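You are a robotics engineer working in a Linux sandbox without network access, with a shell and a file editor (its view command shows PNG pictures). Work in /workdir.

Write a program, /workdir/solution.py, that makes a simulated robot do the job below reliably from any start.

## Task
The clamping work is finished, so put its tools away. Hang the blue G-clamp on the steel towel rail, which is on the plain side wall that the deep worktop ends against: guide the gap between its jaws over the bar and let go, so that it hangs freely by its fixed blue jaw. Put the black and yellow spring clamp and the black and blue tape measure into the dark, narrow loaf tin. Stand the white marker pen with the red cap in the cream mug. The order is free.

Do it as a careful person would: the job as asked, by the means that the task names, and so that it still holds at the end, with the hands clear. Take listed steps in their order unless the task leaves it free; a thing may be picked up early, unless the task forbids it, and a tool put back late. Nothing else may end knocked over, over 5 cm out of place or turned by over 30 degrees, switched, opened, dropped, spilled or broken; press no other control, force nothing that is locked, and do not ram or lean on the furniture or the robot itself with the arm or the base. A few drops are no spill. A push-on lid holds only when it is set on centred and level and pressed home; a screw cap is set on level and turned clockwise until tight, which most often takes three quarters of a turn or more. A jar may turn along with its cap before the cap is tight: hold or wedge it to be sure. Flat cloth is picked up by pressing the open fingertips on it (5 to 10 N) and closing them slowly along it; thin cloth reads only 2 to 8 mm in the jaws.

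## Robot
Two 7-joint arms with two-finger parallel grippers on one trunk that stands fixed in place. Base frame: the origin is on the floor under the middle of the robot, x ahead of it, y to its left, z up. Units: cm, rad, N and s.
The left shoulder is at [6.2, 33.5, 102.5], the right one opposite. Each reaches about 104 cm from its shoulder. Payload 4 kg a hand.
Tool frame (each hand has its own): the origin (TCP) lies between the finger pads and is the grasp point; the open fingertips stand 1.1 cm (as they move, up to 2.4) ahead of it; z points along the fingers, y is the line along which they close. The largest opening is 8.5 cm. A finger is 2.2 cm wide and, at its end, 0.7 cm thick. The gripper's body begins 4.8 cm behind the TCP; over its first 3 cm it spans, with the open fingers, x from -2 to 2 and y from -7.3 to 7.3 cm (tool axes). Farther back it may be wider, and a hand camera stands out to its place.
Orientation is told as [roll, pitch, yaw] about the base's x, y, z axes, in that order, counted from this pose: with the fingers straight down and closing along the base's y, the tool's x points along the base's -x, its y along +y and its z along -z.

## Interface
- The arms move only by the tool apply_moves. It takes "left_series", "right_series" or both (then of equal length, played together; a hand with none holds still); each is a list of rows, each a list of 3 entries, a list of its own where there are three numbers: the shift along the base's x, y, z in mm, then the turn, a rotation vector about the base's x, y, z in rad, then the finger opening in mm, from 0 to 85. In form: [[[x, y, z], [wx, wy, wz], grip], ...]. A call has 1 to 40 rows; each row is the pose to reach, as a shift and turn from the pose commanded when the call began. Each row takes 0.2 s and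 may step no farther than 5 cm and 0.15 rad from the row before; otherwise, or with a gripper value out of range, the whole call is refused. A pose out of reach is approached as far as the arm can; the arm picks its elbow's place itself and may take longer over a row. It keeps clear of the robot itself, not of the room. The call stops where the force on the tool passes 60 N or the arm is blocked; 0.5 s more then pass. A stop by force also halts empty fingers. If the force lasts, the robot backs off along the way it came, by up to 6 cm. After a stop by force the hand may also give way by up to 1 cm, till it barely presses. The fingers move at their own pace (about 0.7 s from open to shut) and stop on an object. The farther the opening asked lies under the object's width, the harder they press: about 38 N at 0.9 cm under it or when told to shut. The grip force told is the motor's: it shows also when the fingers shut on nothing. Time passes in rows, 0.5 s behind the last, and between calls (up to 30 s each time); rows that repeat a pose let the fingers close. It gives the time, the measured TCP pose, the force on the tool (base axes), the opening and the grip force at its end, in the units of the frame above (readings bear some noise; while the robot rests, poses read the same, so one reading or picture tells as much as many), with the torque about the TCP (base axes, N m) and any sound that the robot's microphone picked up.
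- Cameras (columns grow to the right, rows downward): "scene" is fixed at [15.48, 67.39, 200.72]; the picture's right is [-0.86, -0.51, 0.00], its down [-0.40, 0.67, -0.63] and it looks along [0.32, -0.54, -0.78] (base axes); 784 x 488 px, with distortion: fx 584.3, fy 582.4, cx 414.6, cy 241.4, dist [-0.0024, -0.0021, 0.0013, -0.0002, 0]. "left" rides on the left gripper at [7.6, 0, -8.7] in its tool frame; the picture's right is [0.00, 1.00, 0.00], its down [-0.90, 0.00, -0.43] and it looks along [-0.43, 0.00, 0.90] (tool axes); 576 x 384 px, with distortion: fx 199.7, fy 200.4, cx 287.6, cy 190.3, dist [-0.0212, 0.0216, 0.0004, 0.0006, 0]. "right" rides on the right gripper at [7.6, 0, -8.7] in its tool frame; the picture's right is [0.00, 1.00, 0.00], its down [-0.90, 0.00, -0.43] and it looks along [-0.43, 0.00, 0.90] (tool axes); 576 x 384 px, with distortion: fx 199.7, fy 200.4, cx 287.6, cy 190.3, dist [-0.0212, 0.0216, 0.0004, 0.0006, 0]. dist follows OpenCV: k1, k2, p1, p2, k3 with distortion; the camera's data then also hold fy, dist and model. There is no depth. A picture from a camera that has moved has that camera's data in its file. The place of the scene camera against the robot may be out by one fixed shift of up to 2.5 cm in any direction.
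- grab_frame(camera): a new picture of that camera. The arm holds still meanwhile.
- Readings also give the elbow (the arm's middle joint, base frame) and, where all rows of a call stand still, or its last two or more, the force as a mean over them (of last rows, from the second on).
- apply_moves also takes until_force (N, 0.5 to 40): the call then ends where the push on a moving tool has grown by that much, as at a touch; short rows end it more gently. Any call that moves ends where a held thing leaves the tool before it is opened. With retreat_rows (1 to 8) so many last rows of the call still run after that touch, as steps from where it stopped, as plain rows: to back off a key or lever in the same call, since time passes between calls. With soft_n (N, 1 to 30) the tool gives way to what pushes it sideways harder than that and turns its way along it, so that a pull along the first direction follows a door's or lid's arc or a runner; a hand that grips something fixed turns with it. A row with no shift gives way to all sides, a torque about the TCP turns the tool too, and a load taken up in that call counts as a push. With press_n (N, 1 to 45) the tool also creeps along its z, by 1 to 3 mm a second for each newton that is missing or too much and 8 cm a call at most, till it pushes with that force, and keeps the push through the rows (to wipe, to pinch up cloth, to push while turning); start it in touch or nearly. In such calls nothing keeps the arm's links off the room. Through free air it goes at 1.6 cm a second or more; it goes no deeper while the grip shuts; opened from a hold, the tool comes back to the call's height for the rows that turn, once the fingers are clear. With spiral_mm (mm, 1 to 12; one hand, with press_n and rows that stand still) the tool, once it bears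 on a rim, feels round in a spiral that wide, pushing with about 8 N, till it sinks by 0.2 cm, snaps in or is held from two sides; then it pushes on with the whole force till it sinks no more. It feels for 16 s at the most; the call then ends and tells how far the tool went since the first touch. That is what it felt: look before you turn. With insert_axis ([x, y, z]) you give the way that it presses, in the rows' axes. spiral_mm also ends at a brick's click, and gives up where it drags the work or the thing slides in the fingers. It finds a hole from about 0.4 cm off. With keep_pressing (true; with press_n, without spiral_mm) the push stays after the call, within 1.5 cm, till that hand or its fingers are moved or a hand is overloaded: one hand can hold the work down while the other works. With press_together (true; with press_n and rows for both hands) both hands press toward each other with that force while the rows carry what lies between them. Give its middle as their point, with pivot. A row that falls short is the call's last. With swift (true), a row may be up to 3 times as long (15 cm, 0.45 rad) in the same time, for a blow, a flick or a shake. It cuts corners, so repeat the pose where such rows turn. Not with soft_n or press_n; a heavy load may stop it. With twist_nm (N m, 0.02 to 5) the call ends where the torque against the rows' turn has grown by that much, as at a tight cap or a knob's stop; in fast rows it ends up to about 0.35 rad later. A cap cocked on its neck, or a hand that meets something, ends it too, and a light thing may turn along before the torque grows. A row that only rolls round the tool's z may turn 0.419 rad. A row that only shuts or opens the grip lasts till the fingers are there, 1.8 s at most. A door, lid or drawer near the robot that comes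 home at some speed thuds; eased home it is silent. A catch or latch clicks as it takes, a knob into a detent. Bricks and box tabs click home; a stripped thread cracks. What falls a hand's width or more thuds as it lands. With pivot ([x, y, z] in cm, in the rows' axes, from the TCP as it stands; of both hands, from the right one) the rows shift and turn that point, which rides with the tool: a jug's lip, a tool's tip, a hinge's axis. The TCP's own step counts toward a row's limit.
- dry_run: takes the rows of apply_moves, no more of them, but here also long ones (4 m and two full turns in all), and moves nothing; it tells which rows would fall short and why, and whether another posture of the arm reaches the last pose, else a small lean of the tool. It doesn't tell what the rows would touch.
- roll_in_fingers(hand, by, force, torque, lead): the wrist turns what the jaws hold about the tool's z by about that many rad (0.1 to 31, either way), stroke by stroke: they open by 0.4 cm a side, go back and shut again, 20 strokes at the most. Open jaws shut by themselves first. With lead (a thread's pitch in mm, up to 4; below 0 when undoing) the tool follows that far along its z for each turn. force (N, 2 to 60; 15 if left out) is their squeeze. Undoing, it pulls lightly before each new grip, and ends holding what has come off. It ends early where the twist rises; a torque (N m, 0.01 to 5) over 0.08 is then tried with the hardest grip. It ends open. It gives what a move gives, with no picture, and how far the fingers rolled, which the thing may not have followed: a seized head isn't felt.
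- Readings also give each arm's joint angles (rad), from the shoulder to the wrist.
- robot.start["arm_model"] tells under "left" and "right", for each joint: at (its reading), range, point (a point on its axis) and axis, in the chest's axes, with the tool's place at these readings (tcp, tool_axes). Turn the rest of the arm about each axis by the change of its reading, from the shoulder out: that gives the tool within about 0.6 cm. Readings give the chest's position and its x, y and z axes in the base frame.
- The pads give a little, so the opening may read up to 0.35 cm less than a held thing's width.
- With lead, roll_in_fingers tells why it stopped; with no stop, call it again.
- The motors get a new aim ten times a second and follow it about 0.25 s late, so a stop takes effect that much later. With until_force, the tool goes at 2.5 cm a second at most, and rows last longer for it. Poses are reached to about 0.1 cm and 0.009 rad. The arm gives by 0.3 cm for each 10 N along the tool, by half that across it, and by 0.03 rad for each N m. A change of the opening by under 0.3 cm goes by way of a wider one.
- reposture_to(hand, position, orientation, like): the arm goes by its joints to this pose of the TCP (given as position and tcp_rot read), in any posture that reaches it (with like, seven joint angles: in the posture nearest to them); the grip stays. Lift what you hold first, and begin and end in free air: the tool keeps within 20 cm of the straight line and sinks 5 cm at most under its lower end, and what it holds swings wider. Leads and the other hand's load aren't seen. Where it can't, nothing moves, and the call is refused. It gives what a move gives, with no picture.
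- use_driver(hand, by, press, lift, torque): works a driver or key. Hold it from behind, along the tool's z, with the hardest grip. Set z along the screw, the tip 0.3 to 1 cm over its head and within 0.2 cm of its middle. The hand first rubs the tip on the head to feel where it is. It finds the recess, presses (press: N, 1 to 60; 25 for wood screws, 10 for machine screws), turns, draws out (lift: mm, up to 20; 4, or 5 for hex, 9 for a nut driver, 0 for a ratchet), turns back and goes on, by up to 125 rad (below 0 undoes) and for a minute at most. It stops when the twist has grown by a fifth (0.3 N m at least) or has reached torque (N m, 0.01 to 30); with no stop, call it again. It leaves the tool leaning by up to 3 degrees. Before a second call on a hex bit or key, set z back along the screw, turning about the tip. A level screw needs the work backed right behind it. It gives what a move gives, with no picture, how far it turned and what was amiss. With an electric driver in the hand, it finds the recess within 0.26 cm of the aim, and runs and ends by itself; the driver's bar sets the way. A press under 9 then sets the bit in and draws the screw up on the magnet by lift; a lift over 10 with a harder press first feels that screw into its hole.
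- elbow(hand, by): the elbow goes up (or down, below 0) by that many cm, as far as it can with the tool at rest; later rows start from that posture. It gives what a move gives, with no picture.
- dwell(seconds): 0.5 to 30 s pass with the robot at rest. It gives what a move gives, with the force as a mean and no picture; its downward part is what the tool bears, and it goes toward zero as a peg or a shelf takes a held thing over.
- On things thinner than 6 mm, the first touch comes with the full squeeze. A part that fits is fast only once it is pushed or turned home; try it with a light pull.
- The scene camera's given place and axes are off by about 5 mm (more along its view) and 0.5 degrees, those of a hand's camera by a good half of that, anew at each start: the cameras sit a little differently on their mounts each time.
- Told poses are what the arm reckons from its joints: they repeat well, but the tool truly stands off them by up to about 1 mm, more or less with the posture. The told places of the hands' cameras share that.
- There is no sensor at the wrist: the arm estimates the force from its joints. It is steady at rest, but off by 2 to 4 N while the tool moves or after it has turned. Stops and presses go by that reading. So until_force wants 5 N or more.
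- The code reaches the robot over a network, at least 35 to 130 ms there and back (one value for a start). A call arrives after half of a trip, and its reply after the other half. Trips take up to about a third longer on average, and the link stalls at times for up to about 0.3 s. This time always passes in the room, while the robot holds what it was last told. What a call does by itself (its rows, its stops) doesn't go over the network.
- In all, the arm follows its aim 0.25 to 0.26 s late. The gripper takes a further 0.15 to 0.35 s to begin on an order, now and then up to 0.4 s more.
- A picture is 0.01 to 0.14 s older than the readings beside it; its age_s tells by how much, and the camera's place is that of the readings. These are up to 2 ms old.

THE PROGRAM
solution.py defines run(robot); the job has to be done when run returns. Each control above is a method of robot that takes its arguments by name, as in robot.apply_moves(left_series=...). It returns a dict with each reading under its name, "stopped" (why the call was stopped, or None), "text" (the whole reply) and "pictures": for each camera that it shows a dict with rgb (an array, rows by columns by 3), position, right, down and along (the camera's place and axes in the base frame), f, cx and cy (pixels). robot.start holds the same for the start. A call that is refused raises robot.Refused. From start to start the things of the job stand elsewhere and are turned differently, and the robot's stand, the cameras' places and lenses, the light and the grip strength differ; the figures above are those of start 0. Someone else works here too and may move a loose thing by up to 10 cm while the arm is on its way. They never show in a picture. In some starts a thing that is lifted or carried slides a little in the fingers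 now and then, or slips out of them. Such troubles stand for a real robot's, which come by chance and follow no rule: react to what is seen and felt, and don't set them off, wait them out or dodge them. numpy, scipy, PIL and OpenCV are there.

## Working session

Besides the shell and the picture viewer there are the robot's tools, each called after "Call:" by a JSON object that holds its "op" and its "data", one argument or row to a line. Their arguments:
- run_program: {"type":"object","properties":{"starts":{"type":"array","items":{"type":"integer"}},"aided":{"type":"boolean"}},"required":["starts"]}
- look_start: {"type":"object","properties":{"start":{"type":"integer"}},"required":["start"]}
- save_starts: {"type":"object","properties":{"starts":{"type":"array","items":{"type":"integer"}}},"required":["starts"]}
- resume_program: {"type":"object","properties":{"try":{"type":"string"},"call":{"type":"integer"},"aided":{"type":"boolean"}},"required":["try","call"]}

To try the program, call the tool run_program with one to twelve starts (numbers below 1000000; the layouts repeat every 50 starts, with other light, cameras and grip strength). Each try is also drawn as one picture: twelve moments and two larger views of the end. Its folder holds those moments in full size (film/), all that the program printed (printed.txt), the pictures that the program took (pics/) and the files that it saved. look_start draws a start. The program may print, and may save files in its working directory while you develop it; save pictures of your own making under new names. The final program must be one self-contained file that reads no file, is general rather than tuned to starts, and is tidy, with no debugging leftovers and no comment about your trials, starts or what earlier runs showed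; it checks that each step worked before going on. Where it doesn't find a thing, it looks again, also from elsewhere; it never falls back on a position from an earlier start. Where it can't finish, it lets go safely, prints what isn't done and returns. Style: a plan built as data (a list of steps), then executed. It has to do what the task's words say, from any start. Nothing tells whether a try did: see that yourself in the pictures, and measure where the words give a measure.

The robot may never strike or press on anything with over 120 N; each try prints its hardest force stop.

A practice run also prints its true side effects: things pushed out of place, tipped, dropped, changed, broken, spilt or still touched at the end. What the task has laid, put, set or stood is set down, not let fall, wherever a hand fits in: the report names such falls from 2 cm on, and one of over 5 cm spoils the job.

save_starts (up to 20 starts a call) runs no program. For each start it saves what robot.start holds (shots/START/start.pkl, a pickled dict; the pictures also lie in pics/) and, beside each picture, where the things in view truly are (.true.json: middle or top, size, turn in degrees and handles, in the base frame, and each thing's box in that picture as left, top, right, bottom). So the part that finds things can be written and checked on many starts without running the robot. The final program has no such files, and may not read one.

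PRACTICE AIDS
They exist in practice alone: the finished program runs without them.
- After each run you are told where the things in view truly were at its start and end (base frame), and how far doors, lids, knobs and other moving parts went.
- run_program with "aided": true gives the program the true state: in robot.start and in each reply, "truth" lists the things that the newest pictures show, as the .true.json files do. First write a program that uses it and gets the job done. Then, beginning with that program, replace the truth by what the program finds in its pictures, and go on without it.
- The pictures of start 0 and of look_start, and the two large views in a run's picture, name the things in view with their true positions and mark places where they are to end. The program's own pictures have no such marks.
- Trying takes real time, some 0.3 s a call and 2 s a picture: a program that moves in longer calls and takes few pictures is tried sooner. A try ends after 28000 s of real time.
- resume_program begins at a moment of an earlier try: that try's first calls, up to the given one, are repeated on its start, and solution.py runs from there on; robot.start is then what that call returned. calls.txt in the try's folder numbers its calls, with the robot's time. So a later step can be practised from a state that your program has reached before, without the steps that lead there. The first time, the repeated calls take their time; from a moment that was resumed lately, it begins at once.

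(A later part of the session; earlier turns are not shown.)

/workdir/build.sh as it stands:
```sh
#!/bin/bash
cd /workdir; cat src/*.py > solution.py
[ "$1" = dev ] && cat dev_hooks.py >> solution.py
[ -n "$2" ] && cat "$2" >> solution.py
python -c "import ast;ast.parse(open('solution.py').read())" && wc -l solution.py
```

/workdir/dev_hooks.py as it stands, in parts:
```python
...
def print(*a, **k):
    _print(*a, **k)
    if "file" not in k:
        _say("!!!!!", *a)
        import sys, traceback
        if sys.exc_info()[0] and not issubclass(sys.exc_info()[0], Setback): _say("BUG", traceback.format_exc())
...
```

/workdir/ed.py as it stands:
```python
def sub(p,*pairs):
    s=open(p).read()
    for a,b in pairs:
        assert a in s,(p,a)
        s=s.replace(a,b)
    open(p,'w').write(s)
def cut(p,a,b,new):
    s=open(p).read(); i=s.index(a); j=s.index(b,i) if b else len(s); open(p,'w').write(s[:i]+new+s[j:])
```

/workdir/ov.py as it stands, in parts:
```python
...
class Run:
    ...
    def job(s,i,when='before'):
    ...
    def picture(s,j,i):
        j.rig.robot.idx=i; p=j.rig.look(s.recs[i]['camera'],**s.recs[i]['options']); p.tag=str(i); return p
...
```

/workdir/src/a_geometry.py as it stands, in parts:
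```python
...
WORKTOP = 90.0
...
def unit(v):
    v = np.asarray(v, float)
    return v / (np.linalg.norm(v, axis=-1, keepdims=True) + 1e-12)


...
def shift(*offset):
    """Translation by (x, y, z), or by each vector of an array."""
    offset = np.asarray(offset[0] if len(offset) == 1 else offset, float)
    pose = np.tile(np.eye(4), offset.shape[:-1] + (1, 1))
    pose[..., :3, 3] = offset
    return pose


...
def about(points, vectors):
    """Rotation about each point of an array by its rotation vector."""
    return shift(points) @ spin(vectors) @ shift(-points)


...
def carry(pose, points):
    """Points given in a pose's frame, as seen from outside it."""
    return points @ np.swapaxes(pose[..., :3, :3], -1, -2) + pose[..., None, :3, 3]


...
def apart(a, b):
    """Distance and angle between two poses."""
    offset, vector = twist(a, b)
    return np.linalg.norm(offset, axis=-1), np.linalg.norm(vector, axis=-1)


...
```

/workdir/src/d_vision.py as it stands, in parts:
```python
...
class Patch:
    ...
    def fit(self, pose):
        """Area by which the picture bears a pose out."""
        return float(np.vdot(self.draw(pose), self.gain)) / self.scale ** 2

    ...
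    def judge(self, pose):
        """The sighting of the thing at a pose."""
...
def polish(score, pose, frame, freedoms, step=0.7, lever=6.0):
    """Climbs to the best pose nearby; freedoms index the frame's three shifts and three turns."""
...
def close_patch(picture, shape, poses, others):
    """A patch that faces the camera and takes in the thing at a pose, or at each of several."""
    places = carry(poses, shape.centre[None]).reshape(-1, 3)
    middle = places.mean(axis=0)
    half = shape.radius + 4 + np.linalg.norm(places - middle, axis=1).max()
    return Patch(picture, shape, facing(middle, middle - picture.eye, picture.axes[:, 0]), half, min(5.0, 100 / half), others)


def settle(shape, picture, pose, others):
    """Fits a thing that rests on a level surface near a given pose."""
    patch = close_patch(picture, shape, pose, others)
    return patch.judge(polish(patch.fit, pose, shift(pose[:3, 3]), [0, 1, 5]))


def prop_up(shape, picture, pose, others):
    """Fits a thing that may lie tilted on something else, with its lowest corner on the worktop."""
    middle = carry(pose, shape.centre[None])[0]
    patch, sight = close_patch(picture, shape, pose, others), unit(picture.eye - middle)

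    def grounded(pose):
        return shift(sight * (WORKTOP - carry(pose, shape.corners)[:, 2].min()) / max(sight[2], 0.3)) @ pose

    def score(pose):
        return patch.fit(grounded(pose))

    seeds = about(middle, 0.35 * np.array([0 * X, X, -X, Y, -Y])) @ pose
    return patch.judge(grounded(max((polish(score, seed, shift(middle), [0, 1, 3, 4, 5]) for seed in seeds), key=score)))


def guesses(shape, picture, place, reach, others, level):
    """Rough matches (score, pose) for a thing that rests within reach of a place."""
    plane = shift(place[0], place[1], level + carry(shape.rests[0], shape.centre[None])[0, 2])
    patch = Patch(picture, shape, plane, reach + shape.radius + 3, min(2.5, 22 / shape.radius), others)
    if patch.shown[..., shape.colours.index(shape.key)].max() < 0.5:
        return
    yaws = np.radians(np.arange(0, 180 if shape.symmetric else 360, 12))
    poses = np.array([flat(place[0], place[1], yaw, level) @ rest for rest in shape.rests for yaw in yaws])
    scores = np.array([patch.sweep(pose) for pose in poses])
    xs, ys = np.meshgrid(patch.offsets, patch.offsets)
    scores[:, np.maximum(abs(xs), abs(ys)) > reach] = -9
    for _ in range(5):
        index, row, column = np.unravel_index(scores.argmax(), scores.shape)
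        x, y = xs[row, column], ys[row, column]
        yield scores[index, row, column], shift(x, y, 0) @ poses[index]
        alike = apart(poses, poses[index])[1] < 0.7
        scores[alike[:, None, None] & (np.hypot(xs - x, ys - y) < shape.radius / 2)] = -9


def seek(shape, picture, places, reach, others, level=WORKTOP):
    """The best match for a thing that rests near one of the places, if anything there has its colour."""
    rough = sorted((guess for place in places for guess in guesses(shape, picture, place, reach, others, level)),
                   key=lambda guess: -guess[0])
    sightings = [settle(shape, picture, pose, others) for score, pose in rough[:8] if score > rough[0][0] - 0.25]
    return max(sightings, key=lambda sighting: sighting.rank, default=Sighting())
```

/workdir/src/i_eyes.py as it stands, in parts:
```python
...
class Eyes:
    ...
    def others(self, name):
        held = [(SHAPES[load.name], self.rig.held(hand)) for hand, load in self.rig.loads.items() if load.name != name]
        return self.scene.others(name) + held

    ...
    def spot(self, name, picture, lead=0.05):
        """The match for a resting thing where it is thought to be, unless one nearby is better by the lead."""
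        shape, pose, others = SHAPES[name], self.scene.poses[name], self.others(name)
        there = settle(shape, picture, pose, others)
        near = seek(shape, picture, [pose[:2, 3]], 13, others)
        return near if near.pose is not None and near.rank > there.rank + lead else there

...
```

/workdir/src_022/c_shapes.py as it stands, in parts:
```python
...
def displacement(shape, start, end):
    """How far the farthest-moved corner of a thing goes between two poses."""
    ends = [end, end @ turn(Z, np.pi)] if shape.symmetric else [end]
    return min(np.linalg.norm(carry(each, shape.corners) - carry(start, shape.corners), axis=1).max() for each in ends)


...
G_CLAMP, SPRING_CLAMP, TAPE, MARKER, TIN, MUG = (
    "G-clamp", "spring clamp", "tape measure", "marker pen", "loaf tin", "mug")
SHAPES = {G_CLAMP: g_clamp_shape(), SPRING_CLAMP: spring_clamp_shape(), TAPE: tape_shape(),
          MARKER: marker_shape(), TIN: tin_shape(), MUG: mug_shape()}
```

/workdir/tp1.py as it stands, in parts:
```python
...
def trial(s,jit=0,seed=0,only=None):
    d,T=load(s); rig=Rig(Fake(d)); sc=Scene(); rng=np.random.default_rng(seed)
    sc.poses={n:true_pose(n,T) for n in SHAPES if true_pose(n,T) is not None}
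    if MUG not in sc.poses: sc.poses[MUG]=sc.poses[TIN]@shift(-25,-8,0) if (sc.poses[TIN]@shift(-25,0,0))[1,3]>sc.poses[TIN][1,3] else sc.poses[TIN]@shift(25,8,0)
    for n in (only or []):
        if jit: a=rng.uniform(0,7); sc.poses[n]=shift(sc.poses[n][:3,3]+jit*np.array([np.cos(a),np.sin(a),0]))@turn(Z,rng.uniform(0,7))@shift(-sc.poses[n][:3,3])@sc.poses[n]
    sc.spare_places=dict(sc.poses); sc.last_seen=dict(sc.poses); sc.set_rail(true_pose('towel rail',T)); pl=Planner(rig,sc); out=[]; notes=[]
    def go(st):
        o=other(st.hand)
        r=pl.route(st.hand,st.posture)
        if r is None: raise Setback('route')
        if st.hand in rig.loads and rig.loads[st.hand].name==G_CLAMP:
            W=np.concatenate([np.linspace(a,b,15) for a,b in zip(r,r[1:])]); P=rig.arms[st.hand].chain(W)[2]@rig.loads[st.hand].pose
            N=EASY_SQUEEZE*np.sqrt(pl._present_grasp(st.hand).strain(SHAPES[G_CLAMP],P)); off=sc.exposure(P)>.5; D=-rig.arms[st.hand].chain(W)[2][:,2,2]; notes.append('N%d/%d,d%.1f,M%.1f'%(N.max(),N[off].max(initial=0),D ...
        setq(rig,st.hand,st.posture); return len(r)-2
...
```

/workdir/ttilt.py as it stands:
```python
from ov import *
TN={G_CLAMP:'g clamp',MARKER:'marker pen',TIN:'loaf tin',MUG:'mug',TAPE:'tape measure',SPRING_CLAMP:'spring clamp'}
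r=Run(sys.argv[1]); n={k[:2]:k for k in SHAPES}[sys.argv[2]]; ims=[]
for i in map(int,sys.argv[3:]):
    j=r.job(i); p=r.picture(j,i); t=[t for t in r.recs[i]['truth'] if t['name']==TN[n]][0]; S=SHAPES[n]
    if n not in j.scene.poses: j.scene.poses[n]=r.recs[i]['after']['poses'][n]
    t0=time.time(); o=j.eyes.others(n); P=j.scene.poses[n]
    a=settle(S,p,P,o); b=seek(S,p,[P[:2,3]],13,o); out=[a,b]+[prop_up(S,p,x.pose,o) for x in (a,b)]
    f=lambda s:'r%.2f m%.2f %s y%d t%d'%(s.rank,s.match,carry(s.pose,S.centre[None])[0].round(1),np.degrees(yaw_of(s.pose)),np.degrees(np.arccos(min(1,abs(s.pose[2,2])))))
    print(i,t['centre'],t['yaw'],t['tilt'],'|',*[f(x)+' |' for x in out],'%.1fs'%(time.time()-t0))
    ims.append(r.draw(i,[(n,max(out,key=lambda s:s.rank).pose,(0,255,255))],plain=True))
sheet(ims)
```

View /workdir/view/o.png

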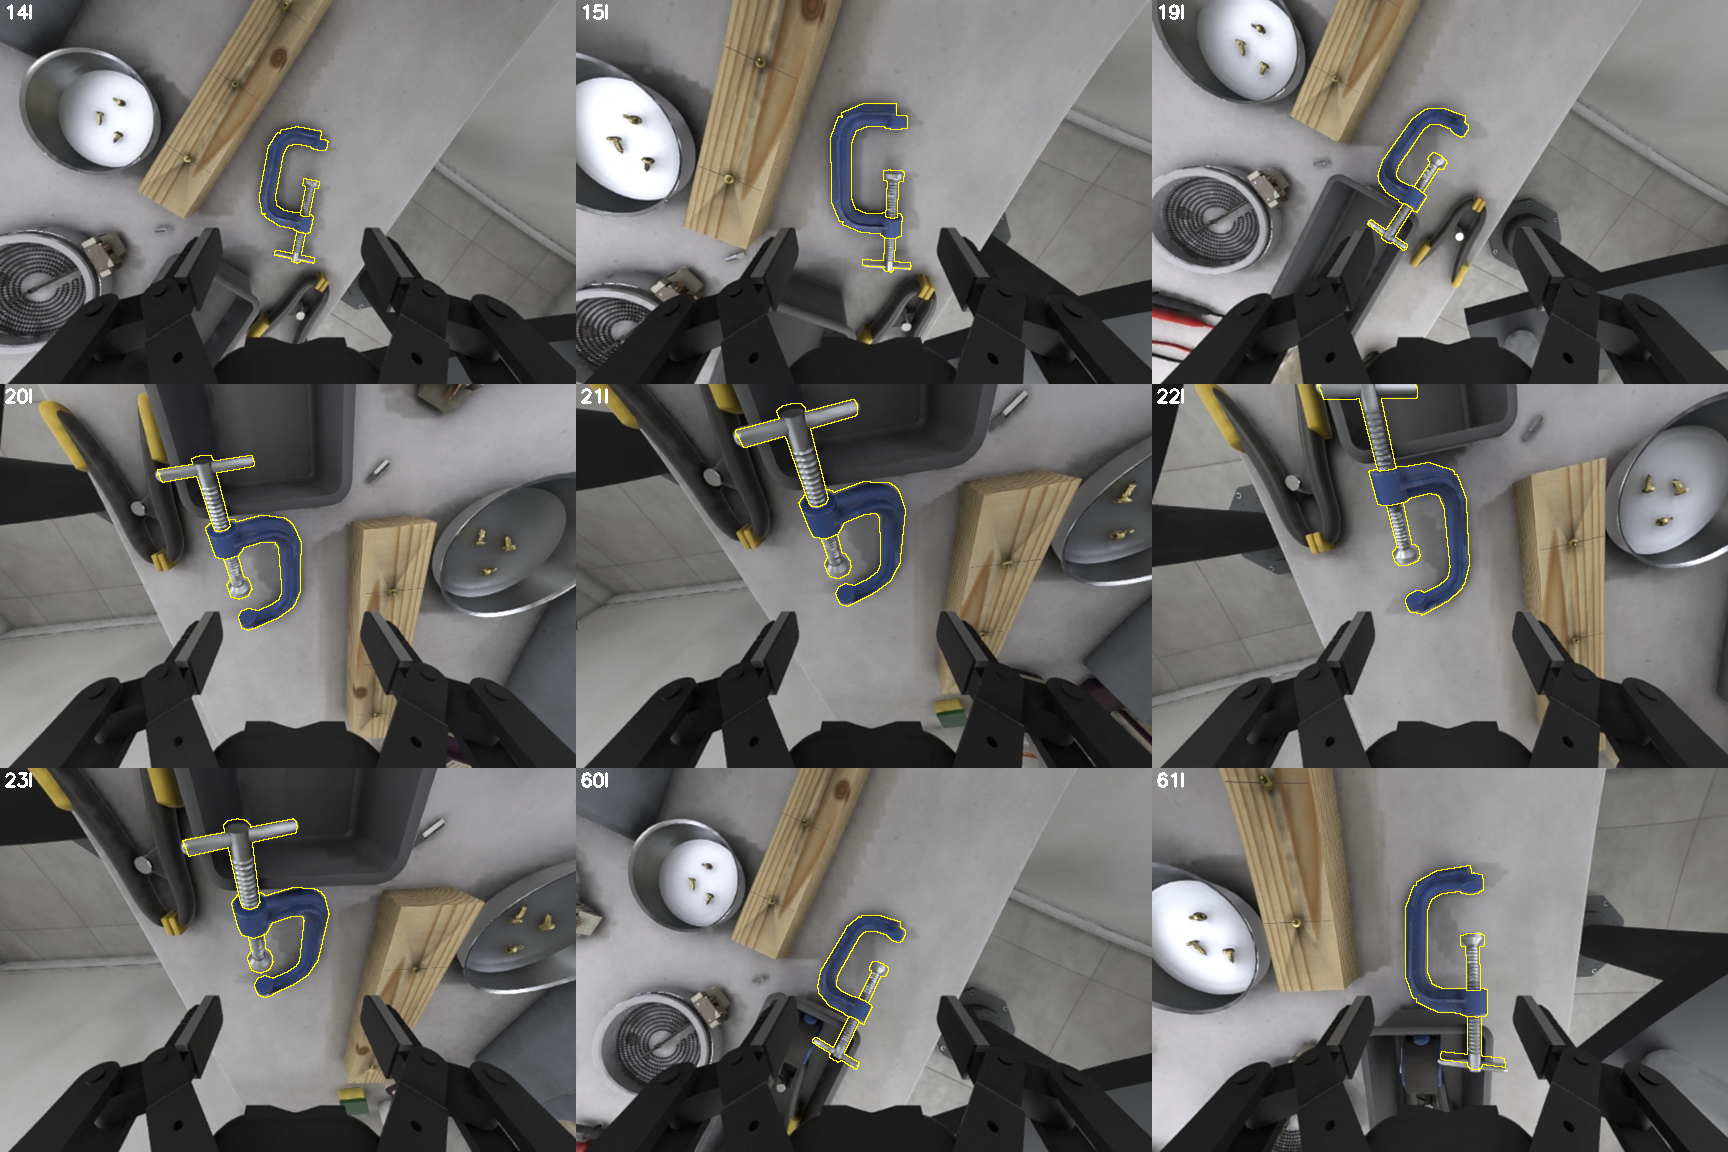

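```bash
cd /workdir && python - <<'E'
from ed import *
import re
s=open('src/d_vision.py').read()
a=s.index('def prop_up'); b=s.index('def guesses(')
s=s[:a]+'''def prop_up(shape, picture, sighting, others):
    """The sighting, or a clearly better one in which the thing leans on something, its lowest corner on the worktop."""
    if sighting.visible < 0.5:
        return sighting
    middle = carry(sighting.pose, shape.centre[None])[0]
    patch, sight = close_patch(picture, shape, sighting.pose, others), unit(picture.eye - middle)

    def grounded(pose):
        return shift(sight * (WORKTOP - carry(pose, shape.corners)[:, 2].min()) / max(sight[2], 0.3)) @ pose

    def score(pose):
        return patch.fit(grounded(pose)) - 2 * np.linalg.norm(pose[2, :3] - sighting.pose[2, :3]) ** 2

    seeds = about(middle, 0.35 * np.array([0 * X, X, -X, Y, -Y])) @ sighting.pose
    best = patch.judge(grounded(max((polish(score, seed, shift(middle), [0, 1, 3, 4, 5]) for seed in seeds), key=score)))
    return best if best.rank > sighting.rank + 0.06 else sighting


'''+s[b:]
open('src/d_vision.py','w').write(s)
sub('src/i_eyes.py',
('''        there = settle(shape, picture, pose, others)
        near = seek(shape, picture, [pose[:2, 3]], 13, others)
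''','''        there, near = settle(shape, picture, pose, others), seek(shape, picture, [pose[:2, 3]], 13, others)
        if name in self.scene.taken_from:
            there, near = (prop_up(shape, picture, each, others) for each in (there, near))
'''))
E
sed -i 's/spare_places/taken_from/g' src/*.py ov.py tp1.py; sed -i 's/prop_up(S,p,x.pose,o)/prop_up(S,p,x,o)/' ttilt.py; python ttilt.py 022_start24 G- 14 19 20 21 23 60 61; python - <<'E'
from ov import *
TN={G_CLAMP:'g clamp',MARKER:'marker pen',TAPE:'tape measure',SPRING_CLAMP:'spring clamp'}
cnt={}
for d in ('028_start10','028_start2','028_start21','028_start36'):
    r=Run(d)
    for i,rec in enumerate(r.recs):
        if rec['camera']=='scene' or i%2: continue
        j=r.job(i); p=r.picture(j,i)
        for n in TN:
            if n in j.scene.poses and n not in j.scene.homes and np.linalg.norm(p.eye-j.scene.poses[n][:3,3])<38:
                o=j.eyes.others(n); a=settle(SHAPES[n],p,j.scene.poses[n],o)
                if a.visible<.5: continue
                b=prop_up(SHAPES[n],p,a,o); cnt.setdefault(n,[]).append(b is not a)
                if b is not a: print(d,i,n,'r%.2f->%.2f v%.2f->%.2f'%(a.rank,b.rank,a.visible,b.visible),'tilt',np.degrees(apart(a.pose,b.pose)[1]).round(),'d%.1f'%displacement(SHAPES[n],a.pose,b.pose),'up%.2f'%unit(p.eye-a.pose[:3,3])[2])
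print({n:(sum(v),len(v)) for n,v in cnt.items()})
E
```

```text
14 [68.5, 39.6, 91.3] -23.0 0 | r1.50 m0.91 [68.2 39.6 91.1] y-21 t5 | r1.48 m0.91 [68.2 39.6 91.1] y-22 t5 | r1.50 m0.91 [68.2 39.6 91.1] y-21 t5 | r1.48 m0.91 [68.2 39.6 91.1] y-22 t5 | 0.7s
19 [62.8, 45.4, 94.8] -50.0 29 | r1.30 m0.85 [61.9 45.9 91.1] y-51 t5 | r1.33 m0.86 [61.9 45.9 91.1] y-50 t5 | r1.44 m0.90 [62.5 45.5 94.8] y-49 t34 | r1.45 m0.91 [62.5 45.5 94.8] y-49 t33 | 0.9s
20 [62.8, 45.4, 94.8] -50.0 29 | r1.02 m0.75 [63.3 44.6 91.1] y-53 t5 | r1.06 m0.67 [66.1 40.8 91.1] y125 t5 | r1.24 m0.94 [63.  45.6 94.7] y-49 t32 | r1.16 m0.75 [65.8 41.7 93.5] y127 t28 | 0.7s
21 [62.8, 45.4, 94.8] -50.0 29 | r0.94 m0.71 [63.8 44.6 91.1] y-56 t5 | r1.03 m0.65 [66.3 40.6 91.1] y122 t5 | r1.21 m0.94 [63.  45.5 94.7] y-48 t31 | r1.18 m0.77 [65.9 41.9 93.5] y129 t31 | 0.7s
23 [62.8, 45.4, 94.8] -50.0 29 | r0.82 m0.63 [64.  44.7 91.1] y-61 t5 | r0.96 m0.64 [66.2 40.5 91.1] y120 t5 | r1.21 m0.93 [63.1 45.5 94.6] y-49 t31 | r1.17 m0.76 [65.8 41.8 93.6] y127 t30 | 0.6s
60 [62.8, 44.8, 94.7] -47.0 25 | r1.35 m0.87 [61.8 45.5 91.1] y-46 t5 | r1.37 m0.88 [61.8 45.5 91.1] y-47 t5 | r1.35 m0.87 [61.8 45.5 91.1] y-46 t5 | r1.37 m0.88 [61.8 45.5 91.1] y-47 t5 | 0.6s
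61 [62.8, 44.8, 94.7] -47.0 25 | r1.23 m0.81 [61.9 45.8 91.1] y-49 t5 | r1.23 m0.81 [61.9 45.8 91.1] y-49 t5 | r1.39 m0.91 [62.2 45.1 94.1] y-46 t24 | r1.39 m0.91 [62.2 45.1 94.3] y-46 t24 | 0.6s
028_start10 10 G-clamp r0.32->0.40 v0.59->0.33 tilt 52.0 d15.7 up0.56
028_start10 36 tape measure r1.12->1.33 v1.00->1.00 tilt 6.0 d0.7 up0.97
028_start2 8 tape measure r1.33->1.52 v1.00->1.00 tilt 6.0 d0.8 up1.00
028_start2 26 spring clamp r-0.05->0.01 v1.00->1.00 tilt 20.0 d4.9 up0.91
028_start2 40 tape measure r0.90->1.26 v0.95->0.94 tilt 7.0 d1.0 up0.75
028_start2 54 marker pen r1.21->1.31 v0.95->0.95 tilt 1.0 d0.2 up0.70
028_start2 60 marker pen r1.26->1.33 v0.94->0.94 tilt 2.0 d0.3 up0.70
028_start2 66 marker pen r1.25->1.35 v0.95->0.94 tilt 2.0 d0.2 up0.70
028_start2 70 marker pen r1.48->1.57 v0.98->0.98 tilt 2.0 d0.1 up1.00
028_start21 24 tape measure r1.48->1.54 v1.00->1.00 tilt 0.0 d0.1 up0.96
028_start21 32 marker pen r0.95->1.07 v0.85->0.56 tilt 0.0 d0.1 up0.53
028_start36 24 tape measure r1.37->1.58 v0.99->0.99 tilt 11.0 d1.6 up0.78
028_start36 38 marker pen r1.10->1.16 v0.56->0.89 tilt 1.0 d0.2 up0.53
{'G-clamp': (1, 9), 'spring clamp': (1, 11), 'tape measure': (5, 11), 'marker pen': (6, 20)}
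```

```bash
cd /workdir && python - <<'E'
from ed import *
sub('src/d_vision.py',
('''    return best if best.rank > sighting.rank + 0.06 else sighting''','''    return best if best.rank > sighting.rank + 0.06 and np.linalg.norm((best.pose - sighting.pose)[2, :3]) > 0.25 else sighting'''))
E
./build.sh dev
```

```text
2323 solution.py
```

Call:
{"op": "run_program", "data": {
  "starts": [37,67,70,63,83,131,50,51,55,86,107,102],
  "aided": true
}}

```text
start 37: the program ran to its end; ended at 383 s after 159 calls; force stops 0; side effects: none; picture: runs/030_start37/film.png
truly, at the start (base frame, cm): spring clamp middle [62.1, 19.5, 91.2], turned -45.0 degrees; loaf tin middle [62.9, 34.6, 93.5], turned -45.0 degrees; tape measure middle [52.0, 29.4, 93.3], turned 166.0 degrees; marker pen middle [41.3, 36.3, 90.9], turned 88.0 degrees; mug top [31.9, 58.3, 90.7], turned 102.0 degrees; g clamp middle [82.3, 5.7, 91.3], turned 111.0 degrees; towel rail top [79.5, -58.3, 110.7], turned -45.0 degrees; mug middle [31.5, 60.1, 94.7], turned 102.0 degrees; 13 amp fuse middle [59.3, 50.5, 90.3], turned 35.0 degrees
truly, at the end (base frame, cm): spring clamp middle [66.3, 34.3, 91.6], turned -48.0 degrees; loaf tin middle [63.2, 35.1, 93.5], turned -45.0 degrees; tape measure middle [56.9, 40.0, 93.7], turned -136.0 degrees; marker pen middle [31.8, 58.5, 97.4], turned 126.0 degrees; g clamp middle [79.8, -58.7, 103.2], turned -47.0 degrees; towel rail top [79.5, -58.3, 110.7], turned -45.0 degrees; mug middle [31.5, 60.1, 94.7], turned 102.0 degrees
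truly, parts that move: spare battery release button turns from 0 (shut) to 14 (open) degrees: -0 at the start, -0 to -0 on the way, -0 at the end; spray bottle trigger turns from 0 (shut) to 20 (open) degrees: -0 at the start, -0 to -0 on the way, -0 at the end; top tool drawer slides from 0 (shut) to 420 (open) mm: 0 at the start, 0 to 0 on the way, 0 at the end; second tool drawer slides from 0 (shut) to 420 (open) mm: 0 at the start, 0 to 0 on the way, 0 at the end; meter dial turns from 0 (shut) to 165 (open) degrees: 0 at the start, 0 to 0 on the way, 0 at the end
All the tools are put away.
sim time 383 pictures 40

start 67: the program ran to its end; ended at 487 s after 192 calls; force stops 0; side effects: none; picture: runs/030_start67/film.png
truly, at the start (base frame, cm): spring clamp middle [66.4, 13.9, 91.2], turned 145.0 degrees; loaf tin middle [62.9, 34.6, 93.5], turned -45.0 degrees; tape measure middle [49.5, 33.1, 93.3], turned -39.0 degrees; marker pen middle [45.3, 41.6, 90.9], turned 53.0 degrees; mug top [41.9, 54.0, 90.7], turned -45.0 degrees; g clamp middle [86.8, -2.0, 91.3], turned 114.0 degrees; towel rail top [79.5, -58.3, 110.7], turned -45.0 degrees; mug middle [43.2, 52.7, 94.7], turned -45.0 degrees; 13 amp fuse middle [59.3, 50.5, 90.3], turned 35.0 degrees
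truly, at the end (base frame, cm): spring clamp middle [63.2, 30.4, 91.9], turned 142.0 degrees; loaf tin middle [63.1, 34.7, 93.5], turned -44.0 degrees; tape measure middle [59.4, 38.8, 93.7], turned -23.0 degrees; marker pen middle [41.8, 53.4, 97.4], turned 78.0 degrees; g clamp middle [79.9, -58.7, 103.2], turned -48.0 degrees; towel rail top [79.5, -58.3, 110.7], turned -45.0 degrees; mug middle [43.2, 52.7, 94.7], turned -45.0 degrees
truly, parts that move: top tool drawer slides from 0 (shut) to 420 (open) mm: 0 at the start, 0 to 0 on the way, 0 at the end; spare battery release button turns from 0 (shut) to 14 (open) degrees: -0 at the start, -0 to -0 on the way, -0 at the end; spray bottle trigger turns from 0 (shut) to 20 (open) degrees: -0 at the start, -0 to -0 on the way, -0 at the end; second tool drawer slides from 0 (shut) to 420 (open) mm: 0 at the start, 0 to 0 on the way, 0 at the end; meter dial turns from 0 (shut) to 165 (open) degrees: 0 at the start, 0 to 0 on the way, 0 at the end
stand the marker pen in the mug: the fingers shut to 0.0 cm where the marker pen should be 1.8 cm wide
All the tools are put away.
sim time 487 pictures 46

start 70: the program ran to its end; ended at 474 s after 201 calls; force stops 0; side effects: none; picture: runs/030_start70/film.png
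truly, at the start (base frame, cm): spring clamp middle [69.2, 26.6, 91.2], turned -45.0 degrees; loaf tin middle [70.0, 41.7, 93.5], turned -45.0 degrees; tape measure middle [53.8, 36.8, 93.3], turned -65.0 degrees; marker pen middle [45.0, 67.0, 90.9], turned -74.0 degrees; mug top [51.9, 50.9, 90.7], turned 139.0 degrees; g clamp middle [90.7, 11.0, 91.3], turned 166.0 degrees; towel rail top [86.6, -51.3, 110.7], turned -45.0 degrees; mug middle [50.5, 52.1, 94.7], turned 139.0 degrees
truly, at the end (base frame, cm): spring clamp middle [70.8, 44.5, 91.6], turned -41.0 degrees; loaf tin middle [70.7, 40.5, 93.5], turned -47.0 degrees; tape measure middle [74.9, 34.6, 93.7], turned -137.0 degrees; marker pen middle [53.2, 49.6, 97.3], turned -37.0 degrees; g clamp middle [79.4, -59.2, 103.2], turned -43.0 degrees; towel rail top [86.6, -51.3, 110.7], turned -45.0 degrees
truly, parts that move: spare battery release button turns from 0 (shut) to 14 (open) degrees: -0 at the start, -0 to -0 on the way, -0 at the end; top tool drawer slides from 0 (shut) to 420 (open) mm: 0 at the start, 0 to 0 on the way, 0 at the end; second tool drawer slides from 0 (shut) to 420 (open) mm: 0 at the start, 0 to 0 on the way, 0 at the end; meter dial turns from 0 (shut) to 165 (open) degrees: 0 at the start, 0 to 0 on the way, 0 at the end
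put the spring clamp into the loaf tin: the spring clamp is no longer where it was
put the spring clamp into the loaf tin: the loaf tin is no longer where it was
All the tools are put away.
sim time 474 pictures 51

start 63: the program ran to its end; ended at 739 s after 317 calls; force stops 0; side effects: none; picture: runs/030_start63/film.png
truly, at the start (base frame, cm): spring clamp middle [62.1, 19.5, 91.2], turned -45.0 degrees; loaf tin middle [62.9, 34.6, 93.5], turned -45.0 degrees; tape measure middle [42.7, 33.5, 93.3], turned 154.0 degrees; marker pen middle [45.8, 51.1, 90.9], turned 30.0 degrees; mug top [30.1, 57.4, 90.7], turned 108.0 degrees; g clamp middle [86.3, 3.7, 91.3], turned -148.0 degrees; towel rail top [79.5, -58.3, 110.7], turned -45.0 degrees
truly, at the end (base frame, cm): spring clamp middle [61.3, 22.4, 91.2], turned -39.0 degrees; loaf tin middle [62.9, 34.6, 93.5], turned -45.0 degrees; tape measure middle [58.3, 39.1, 93.7], turned 135.0 degrees; marker pen middle [30.0, 58.2, 96.8], turned 107.0 degrees; mug top [30.1, 57.4, 90.7], turned 108.0 degrees; g clamp middle [73.4, -65.4, 103.2], turned -45.0 degrees; towel rail top [79.5, -58.3, 110.7], turned -45.0 degrees; mug middle [29.6, 59.1, 94.7], turned 108.0 degrees
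truly, parts that move: spare battery release button turns from 0 (shut) to 14 (open) degrees: -0 at the start, -0 to -0 on the way, -0 at the end; top tool drawer slides from 0 (shut) to 420 (open) mm: 0 at the start, 0 to 0 on the way, 0 at the end; meter dial turns from 0 (shut) to 165 (open) degrees: 0 at the start, 0 to 0 on the way, 0 at the end; cleaning cupboard left door turns from 0 (shut) to 100 (open) degrees: 0 at the start, 0 to 0 on the way, 0 at the end
hang the G-clamp on the towel rail: the G-clamp left the fingers
hang the G-clamp on the towel rail: the G-clamp left the fingers
hang the G-clamp on the towel rail: the G-clamp left the fingers
hang the G-clamp on the towel rail: the right hand has no way to the towel rail in this grasp
put the spring clamp into the loaf tin: the spring clamp left the fingers
put the tape measure into the loaf tin: the tape measure is no longer where it was
put the tape measure into the loaf tin: the loaf tin is no longer where it was
hang the G-clamp on the towel rail: the G-clamp left the fingers
All the tools are put away.
sim time 739 pictures 80

start 83: the program ran to its end; ended at 448 s after 178 calls; force stops 0; side effects: none; picture: runs/030_start83/film.png
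truly, at the start (base frame, cm): spring clamp middle [70.3, 26.0, 91.2], turned -47.0 degrees; loaf tin middle [70.0, 41.7, 93.5], turned -45.0 degrees; tape measure middle [53.4, 38.6, 93.3], turned 135.0 degrees; marker pen middle [35.8, 51.1, 90.9], turned 127.0 degrees; mug top [46.3, 58.6, 90.7], turned -126.0 degrees; g clamp middle [88.7, 17.3, 91.3], turned -157.0 degrees; towel rail top [86.6, -51.2, 110.7], turned -45.0 degrees; mug middle [45.2, 57.2, 94.7], turned -126.0 degrees
truly, at the end (base frame, cm): spring clamp middle [66.6, 42.8, 91.6], turned 134.0 degrees; loaf tin middle [69.9, 42.1, 93.5], turned -46.0 degrees; tape measure middle [75.3, 36.2, 93.7], turned 42.0 degrees; marker pen middle [46.5, 59.2, 97.4], turned 94.0 degrees; g clamp middle [86.5, -52.1, 103.2], turned -65.0 degrees; towel rail top [86.6, -51.2, 110.7], turned -45.0 degrees
truly, parts that move: spare battery release button turns from 0 (shut) to 14 (open) degrees: -0 at the start, -0 to -0 on the way, -0 at the end; meter dial turns from 0 (shut) to 165 (open) degrees: 0 at the start, 0 to 0 on the way, 0 at the end; top tool drawer slides from 0 (shut) to 420 (open) mm: 0 at the start, 0 to 0 on the way, 0 at the end; second tool drawer slides from 0 (shut) to 420 (open) mm: 0 at the start, 0 to 0 on the way, 0 at the end
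put the spring clamp into the loaf tin: the spring clamp is no longer where it was
All the tools are put away.
sim time 448 pictures 46

start 131: the program ran to its end; ended at 412 s after 171 calls; force stops 0; side effects: none; picture: runs/030_start131/film.png
truly, at the start (base frame, cm): spring clamp middle [62.1, 19.5, 91.2], turned -45.0 degrees; loaf tin middle [62.9, 34.6, 93.5], turned -45.0 degrees; tape measure middle [45.6, 28.3, 93.3], turned 132.0 degrees; marker pen middle [41.2, 40.4, 90.9], turned -54.0 degrees; mug top [35.6, 58.8, 90.7], turned 64.0 degrees; g clamp middle [84.3, 2.4, 91.3], turned 171.0 degrees; towel rail top [79.5, -58.3, 110.7], turned -45.0 degrees; 13 amp fuse middle [59.3, 50.5, 90.3], turned 35.0 degrees; mug middle [36.4, 60.4, 94.7], turned 64.0 degrees
truly, at the end (base frame, cm): spring clamp middle [65.5, 34.4, 91.6], turned -48.0 degrees; loaf tin middle [62.9, 34.7, 93.5], turned -45.0 degrees; tape measure middle [58.2, 39.6, 93.7], turned 135.0 degrees; marker pen middle [35.2, 59.0, 97.4], turned -33.0 degrees; mug top [35.6, 58.8, 90.7], turned 64.0 degrees; g clamp middle [76.5, -62.1, 103.2], turned -37.0 degrees; towel rail top [79.5, -58.3, 110.7], turned -45.0 degrees
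truly, parts that move: spare battery release button turns from 0 (shut) to 14 (open) degrees: -0 at the start, -0 to -0 on the way, -0 at the end; meter dial turns from 0 (shut) to 165 (open) degrees: 0 at the start, 0 to 0 on the way, 0 at the end; top tool drawer slides from 0 (shut) to 420 (open) mm: 0 at the start, 0 to 0 on the way, 0 at the end; second tool drawer slides from 0 (shut) to 420 (open) mm: 0 at the start, 0 to 0 on the way, 0 at the end
All the tools are put away.
sim time 412 pictures 41

start 50: the program ran to its end; ended at 411 s after 179 calls; force stops 0; side effects: none; picture: runs/030_start50/film.png
truly, at the start (base frame, cm): spring clamp middle [77.7, 9.9, 91.2], turned -90.0 degrees; loaf tin middle [89.0, 20.0, 93.5], turned -90.0 degrees; tape measure middle [74.1, 25.3, 93.3], turned 121.0 degrees; marker pen middle [75.3, 48.5, 90.9], turned -52.0 degrees; mug top [88.0, 42.0, 90.7], turned 90.0 degrees; g clamp middle [80.9, -6.9, 91.3], turned -168.0 degrees; towel rail top [35.0, -57.5, 110.7], turned -90.0 degrees
truly, at the end (base frame, cm): spring clamp middle [89.4, 22.0, 91.7], turned 82.0 degrees; loaf tin middle [89.2, 20.1, 93.5], turned -92.0 degrees; tape measure middle [88.7, 12.0, 93.7], turned 164.0 degrees; marker pen middle [87.8, 41.9, 97.4], turned -56.0 degrees; g clamp middle [24.7, -58.2, 103.2], turned -127.0 degrees; towel rail top [35.0, -57.5, 110.7], turned -90.0 degrees
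truly, parts that move: top tool drawer slides from 0 (shut) to 420 (open) mm: 0 at the start, 0 to 0 on the way, 0 at the end; spare battery release button turns from 0 (shut) to 14 (open) degrees: -0 at the start, -0 to -0 on the way, -0 at the end; meter dial turns from 0 (shut) to 165 (open) degrees: 0 at the start, 0 to 0 on the way, 0 at the end
All the tools are put away.
sim time 411 pictures 44

start 51: the program ran to its end; ended at 360 s after 168 calls; force stops 0; side effects: none; picture: runs/030_start51/film.png
truly, at the start (base frame, cm): spring clamp middle [71.7, 21.3, 91.2], turned 29.0 degrees; loaf tin middle [62.9, 41.7, 93.5], turned -45.0 degrees; tape measure middle [47.6, 34.6, 93.3], turned 10.0 degrees; marker pen middle [40.6, 49.9, 90.9], turned 132.0 degrees; mug top [46.6, 56.6, 90.7], turned 135.0 degrees; g clamp middle [86.6, 11.4, 91.3], turned -82.0 degrees; towel rail top [79.6, -51.2, 110.7], turned -45.0 degrees; mug middle [45.4, 57.9, 94.7], turned 135.0 degrees
truly, at the end (base frame, cm): spring clamp middle [66.7, 42.2, 91.6], turned -41.0 degrees; loaf tin middle [63.0, 41.8, 93.5], turned -45.0 degrees; tape measure middle [57.6, 46.0, 93.7], turned 47.0 degrees; marker pen middle [46.9, 56.5, 97.4], turned 101.0 degrees; g clamp middle [93.3, 4.5, 91.3], turned -84.0 degrees; towel rail top [79.6, -51.2, 110.7], turned -45.0 degrees
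truly, parts that move: spare battery release button turns from 0 (shut) to 14 (open) degrees: -0 at the start, -0 to -0 on the way, -0 at the end; meter dial turns from 0 (shut) to 165 (open) degrees: 0 at the start, 0 to 0 on the way, 0 at the end; cleaning cupboard left door turns from 0 (shut) to 100 (open) degrees: 0 at the start, 0 to 0 on the way, 0 at the end; top tool drawer slides from 0 (shut) to 420 (open) mm: 0 at the start, 0 to 0 on the way, 0 at the end
hang the G-clamp on the towel rail: the G-clamp is no longer where it was
hang the G-clamp on the towel rail: no grasp of the G-clamp leads to the towel rail
hang the G-clamp on the towel rail: no grasp of the G-clamp leads to the towel rail
hang the G-clamp on the towel rail: no grasp of the G-clamp leads to the towel rail
hang the G-clamp on the towel rail: no grasp of the G-clamp leads to the towel rail
hang the G-clamp on the towel rail: no grasp of the G-clamp leads to the towel rail
hang the G-clamp on the towel rail: no grasp of the G-clamp leads to the towel rail
hang the G-clamp on the towel rail: no grasp of the G-clamp leads to the towel rail
hang the G-clamp on the towel rail: no grasp of the G-clamp leads to the towel rail
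hang the G-clamp on the towel rail: no grasp of the G-clamp leads to the towel rail
hang the G-clamp on the towel rail: no grasp of the G-clamp leads to the towel rail
hang the G-clamp on the towel rail: no grasp of the G-clamp leads to the towel rail
hang the G-clamp on the towel rail: no grasp of the G-clamp leads to the towel rail
hang the G-clamp on the towel rail: no grasp of the G-clamp leads to the towel rail
hang the G-clamp on the towel rail: no grasp of the G-clamp leads to the towel rail
Not done: hang the G-clamp on the towel rail
sim time 360 pictures 50

start 55: the program ran to its end; ended at 507 s after 218 calls; force stops 0; side effects: none; picture: runs/030_start55/film.png
truly, at the start (base frame, cm): spring clamp middle [64.3, 22.5, 91.2], turned -158.0 degrees; loaf tin middle [55.8, 41.7, 93.5], turned -45.0 degrees; tape measure middle [33.0, 41.8, 93.3], turned -128.0 degrees; marker pen middle [39.0, 54.6, 90.9], turned -154.0 degrees; mug top [25.7, 67.3, 90.7], turned 176.0 degrees; g clamp middle [79.7, 8.3, 91.3], turned -24.0 degrees; towel rail top [72.5, -51.2, 110.7], turned -45.0 degrees
truly, at the end (base frame, cm): spring clamp middle [56.1, 45.4, 91.6], turned -40.0 degrees; loaf tin middle [56.1, 41.4, 93.5], turned -46.0 degrees; tape measure middle [60.9, 36.3, 93.7], turned -150.0 degrees; marker pen middle [25.8, 68.3, 96.8], turned 114.0 degrees; g clamp middle [98.0, -19.1, 90.9], turned 104.0 degrees; towel rail top [72.5, -51.2, 110.7], turned -45.0 degrees
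truly, parts that move: spare battery release button turns from 0 (shut) to 14 (open) degrees: -0 at the start, -0 to -0 on the way, -0 at the end; meter dial turns from 0 (shut) to 165 (open) degrees: 0 at the start, 0 to 0 on the way, 0 at the end; spray bottle trigger turns from 0 (shut) to 20 (open) degrees: -0 at the start, -0 to -0 on the way, -0 at the end; top tool drawer slides from 0 (shut) to 420 (open) mm: 0 at the start, 0 to 0 on the way, 0 at the end; second tool drawer slides from 0 (shut) to 420 (open) mm: 0 at the start, 0 to 0 on the way, 0 at the end
hang the G-clamp on the towel rail: the G-clamp left the fingers
hang the G-clamp on the towel rail: the G-clamp left the fingers
hang the G-clamp on the towel rail: no grasp of the G-clamp leads to the towel rail
hang the G-clamp on the towel rail: no grasp of the G-clamp leads to the towel rail
hang the G-clamp on the towel rail: no grasp of the G-clamp leads to the towel rail
stand the marker pen in the mug: the marker pen is no longer where it was
hang the G-clamp on the towel rail: no grasp of the G-clamp leads to the towel rail
hang the G-clamp on the towel rail: no grasp of the G-clamp leads to the towel rail
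hang the G-clamp on the towel rail: no grasp of the G-clamp leads to the towel rail
hang the G-clamp on the towel rail: no grasp of the G-clamp leads to the towel rail
hang the G-clamp on the towel rail: no grasp of the G-clamp leads to the towel rail
hang the G-clamp on the towel rail: no grasp of the G-clamp leads to the towel rail
hang the G-clamp on the towel rail: no grasp of the G-clamp leads to the towel rail
hang the G-clamp on the towel rail: no grasp of the G-clamp leads to the towel rail
hang the G-clamp on the towel rail: no grasp of the G-clamp leads to the towel rail
hang the G-clamp on the towel rail: no grasp of the G-clamp leads to the towel rail
Not done: hang the G-clamp on the towel rail
sim time 507 pictures 62

start 86: the program ran to its end; ended at 379 s after 159 calls; force stops 0; side effects: none; picture: runs/030_start86/film.png
truly, at the start (base frame, cm): spring clamp middle [55.0, 26.6, 91.2], turned -45.0 degrees; loaf tin middle [55.8, 41.7, 93.5], turned -45.0 degrees; tape measure middle [42.8, 38.2, 93.3], turned -176.0 degrees; marker pen middle [29.1, 48.7, 90.9], turned -52.0 degrees; mug top [35.7, 60.2, 90.7], turned -179.0 degrees; g clamp middle [75.7, 8.3, 91.3], turned 53.0 degrees; towel rail top [72.5, -51.2, 110.7], turned -45.0 degrees; mug middle [33.9, 60.2, 94.7], turned -179.0 degrees; 13 amp fuse middle [52.2, 57.6, 90.3], turned 35.0 degrees
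truly, at the end (base frame, cm): spring clamp middle [59.6, 41.2, 91.6], turned -48.0 degrees; loaf tin middle [56.1, 42.1, 93.5], turned -47.0 degrees; tape measure middle [50.9, 46.9, 93.7], turned 45.0 degrees; marker pen middle [35.6, 60.2, 97.4], turned -27.0 degrees; g clamp middle [64.8, -59.6, 103.2], turned -64.0 degrees; towel rail top [72.5, -51.2, 110.7], turned -45.0 degrees
truly, parts that move: spare battery release button turns from 0 (shut) to 14 (open) degrees: -0 at the start, -0 to -0 on the way, -0 at the end; meter dial turns from 0 (shut) to 165 (open) degrees: 0 at the start, 0 to 0 on the way, 0 at the end; top tool drawer slides from 0 (shut) to 420 (open) mm: 0 at the start, 0 to 0 on the way, 0 at the end
All the tools are put away.
sim time 378 pictures 38

start 107: the program ran to its end; ended at 501 s after 198 calls; force stops 0; side effects: none; picture: runs/030_start107/film.png
truly, at the start (base frame, cm): spring clamp middle [38.3, 41.1, 91.2], turned 152.0 degrees; loaf tin middle [41.7, 55.9, 93.5], turned -45.0 degrees; tape measure middle [26.8, 52.3, 93.3], turned -25.0 degrees; marker pen middle [19.4, 64.8, 90.9], turned 76.0 degrees; mug top [8.0, 79.9, 90.7], turned -40.0 degrees; g clamp middle [60.7, 27.2, 91.3], turned -121.0 degrees; towel rail top [58.4, -37.1, 110.7], turned -45.0 degrees
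truly, at the end (base frame, cm): spring clamp middle [45.8, 56.2, 91.6], turned -39.0 degrees; loaf tin middle [42.4, 54.8, 93.5], turned -47.0 degrees; tape measure middle [37.7, 59.7, 93.7], turned -48.0 degrees; marker pen middle [7.2, 80.8, 97.1], turned 137.0 degrees; mug top [8.0, 79.9, 90.7], turned -40.0 degrees; g clamp middle [54.1, -42.0, 103.2], turned -29.0 degrees; towel rail top [58.4, -37.1, 110.7], turned -45.0 degrees
truly, parts that move: spare battery release button turns from 0 (shut) to 14 (open) degrees: -0 at the start, -0 to -0 on the way, -0 at the end; spray bottle trigger turns from 0 (shut) to 20 (open) degrees: -0 at the start, -0 to -0 on the way, -0 at the end; meter dial turns from 0 (shut) to 165 (open) degrees: 0 at the start, 0 to 0 on the way, 0 at the end; top tool drawer slides from 0 (shut) to 420 (open) mm: 0 at the start, 0 to 0 on the way, 0 at the end; second tool drawer slides from 0 (shut) to 420 (open) mm: 0 at the start, 0 to 0 on the way, 0 at the end
hang the G-clamp on the towel rail: the G-clamp is no longer where it was
put the tape measure into the loaf tin: no grasp of the tape measure leads to the loaf tin
All the tools are put away.
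sim time 501 pictures 50

start 102: the program ran to its end; ended at 601 s after 252 calls; force stops 0; side effects: none; picture: runs/030_start102/film.png
truly, at the start (base frame, cm): spring clamp middle [77.7, -0.2, 91.2], turned -90.0 degrees; loaf tin middle [89.0, 10.0, 93.5], turned -90.0 degrees; tape measure middle [76.0, 17.3, 93.3], turned 46.0 degrees; marker pen middle [76.3, 46.8, 90.9], turned -120.0 degrees; mug top [87.0, 50.4, 90.7], turned -7.0 degrees; g clamp middle [83.9, -27.1, 91.3], turned -123.0 degrees; towel rail top [35.0, -67.5, 110.7], turned -90.0 degrees
truly, at the end (base frame, cm): spring clamp middle [89.6, 11.6, 91.7], turned 84.0 degrees; loaf tin middle [89.4, 10.0, 93.5], turned -89.0 degrees; tape measure middle [87.6, 14.6, 95.3], turned 6.0 degrees; marker pen middle [87.5, 50.6, 97.4], turned -24.0 degrees; mug top [87.0, 50.4, 90.7], turned -7.0 degrees; g clamp middle [20.2, -68.2, 103.2], turned 155.0 degrees; towel rail top [35.0, -67.5, 110.7], turned -90.0 degrees
truly, parts that move: spare battery release button turns from 0 (shut) to 14 (open) degrees: -0 at the start, -0 to -0 on the way, -0 at the end; top tool drawer slides from 0 (shut) to 420 (open) mm: 0 at the start, 0 to 0 on the way, 0 at the end; second tool drawer slides from 0 (shut) to 420 (open) mm: 0 at the start, 0 to 0 on the way, 0 at the end; meter dial turns from 0 (shut) to 165 (open) degrees: 0 at the start, 0 to 0 on the way, 0 at the end; direction switch slides from -4 (shut) to 4 (open) mm: -0 at the start, -0 to -0 on the way, -0 at the end
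hang the G-clamp on the towel rail: the right hand met something 2.0 cm before its aim
hang the G-clamp on the towel rail: the right hand met something 1.9 cm before its aim
put the tape measure into the loaf tin: the left hand met something 2.3 cm before its aim
stand the marker pen in the mug: the mug is no longer where it was
All the tools are put away.
sim time 601 pictures 58
```

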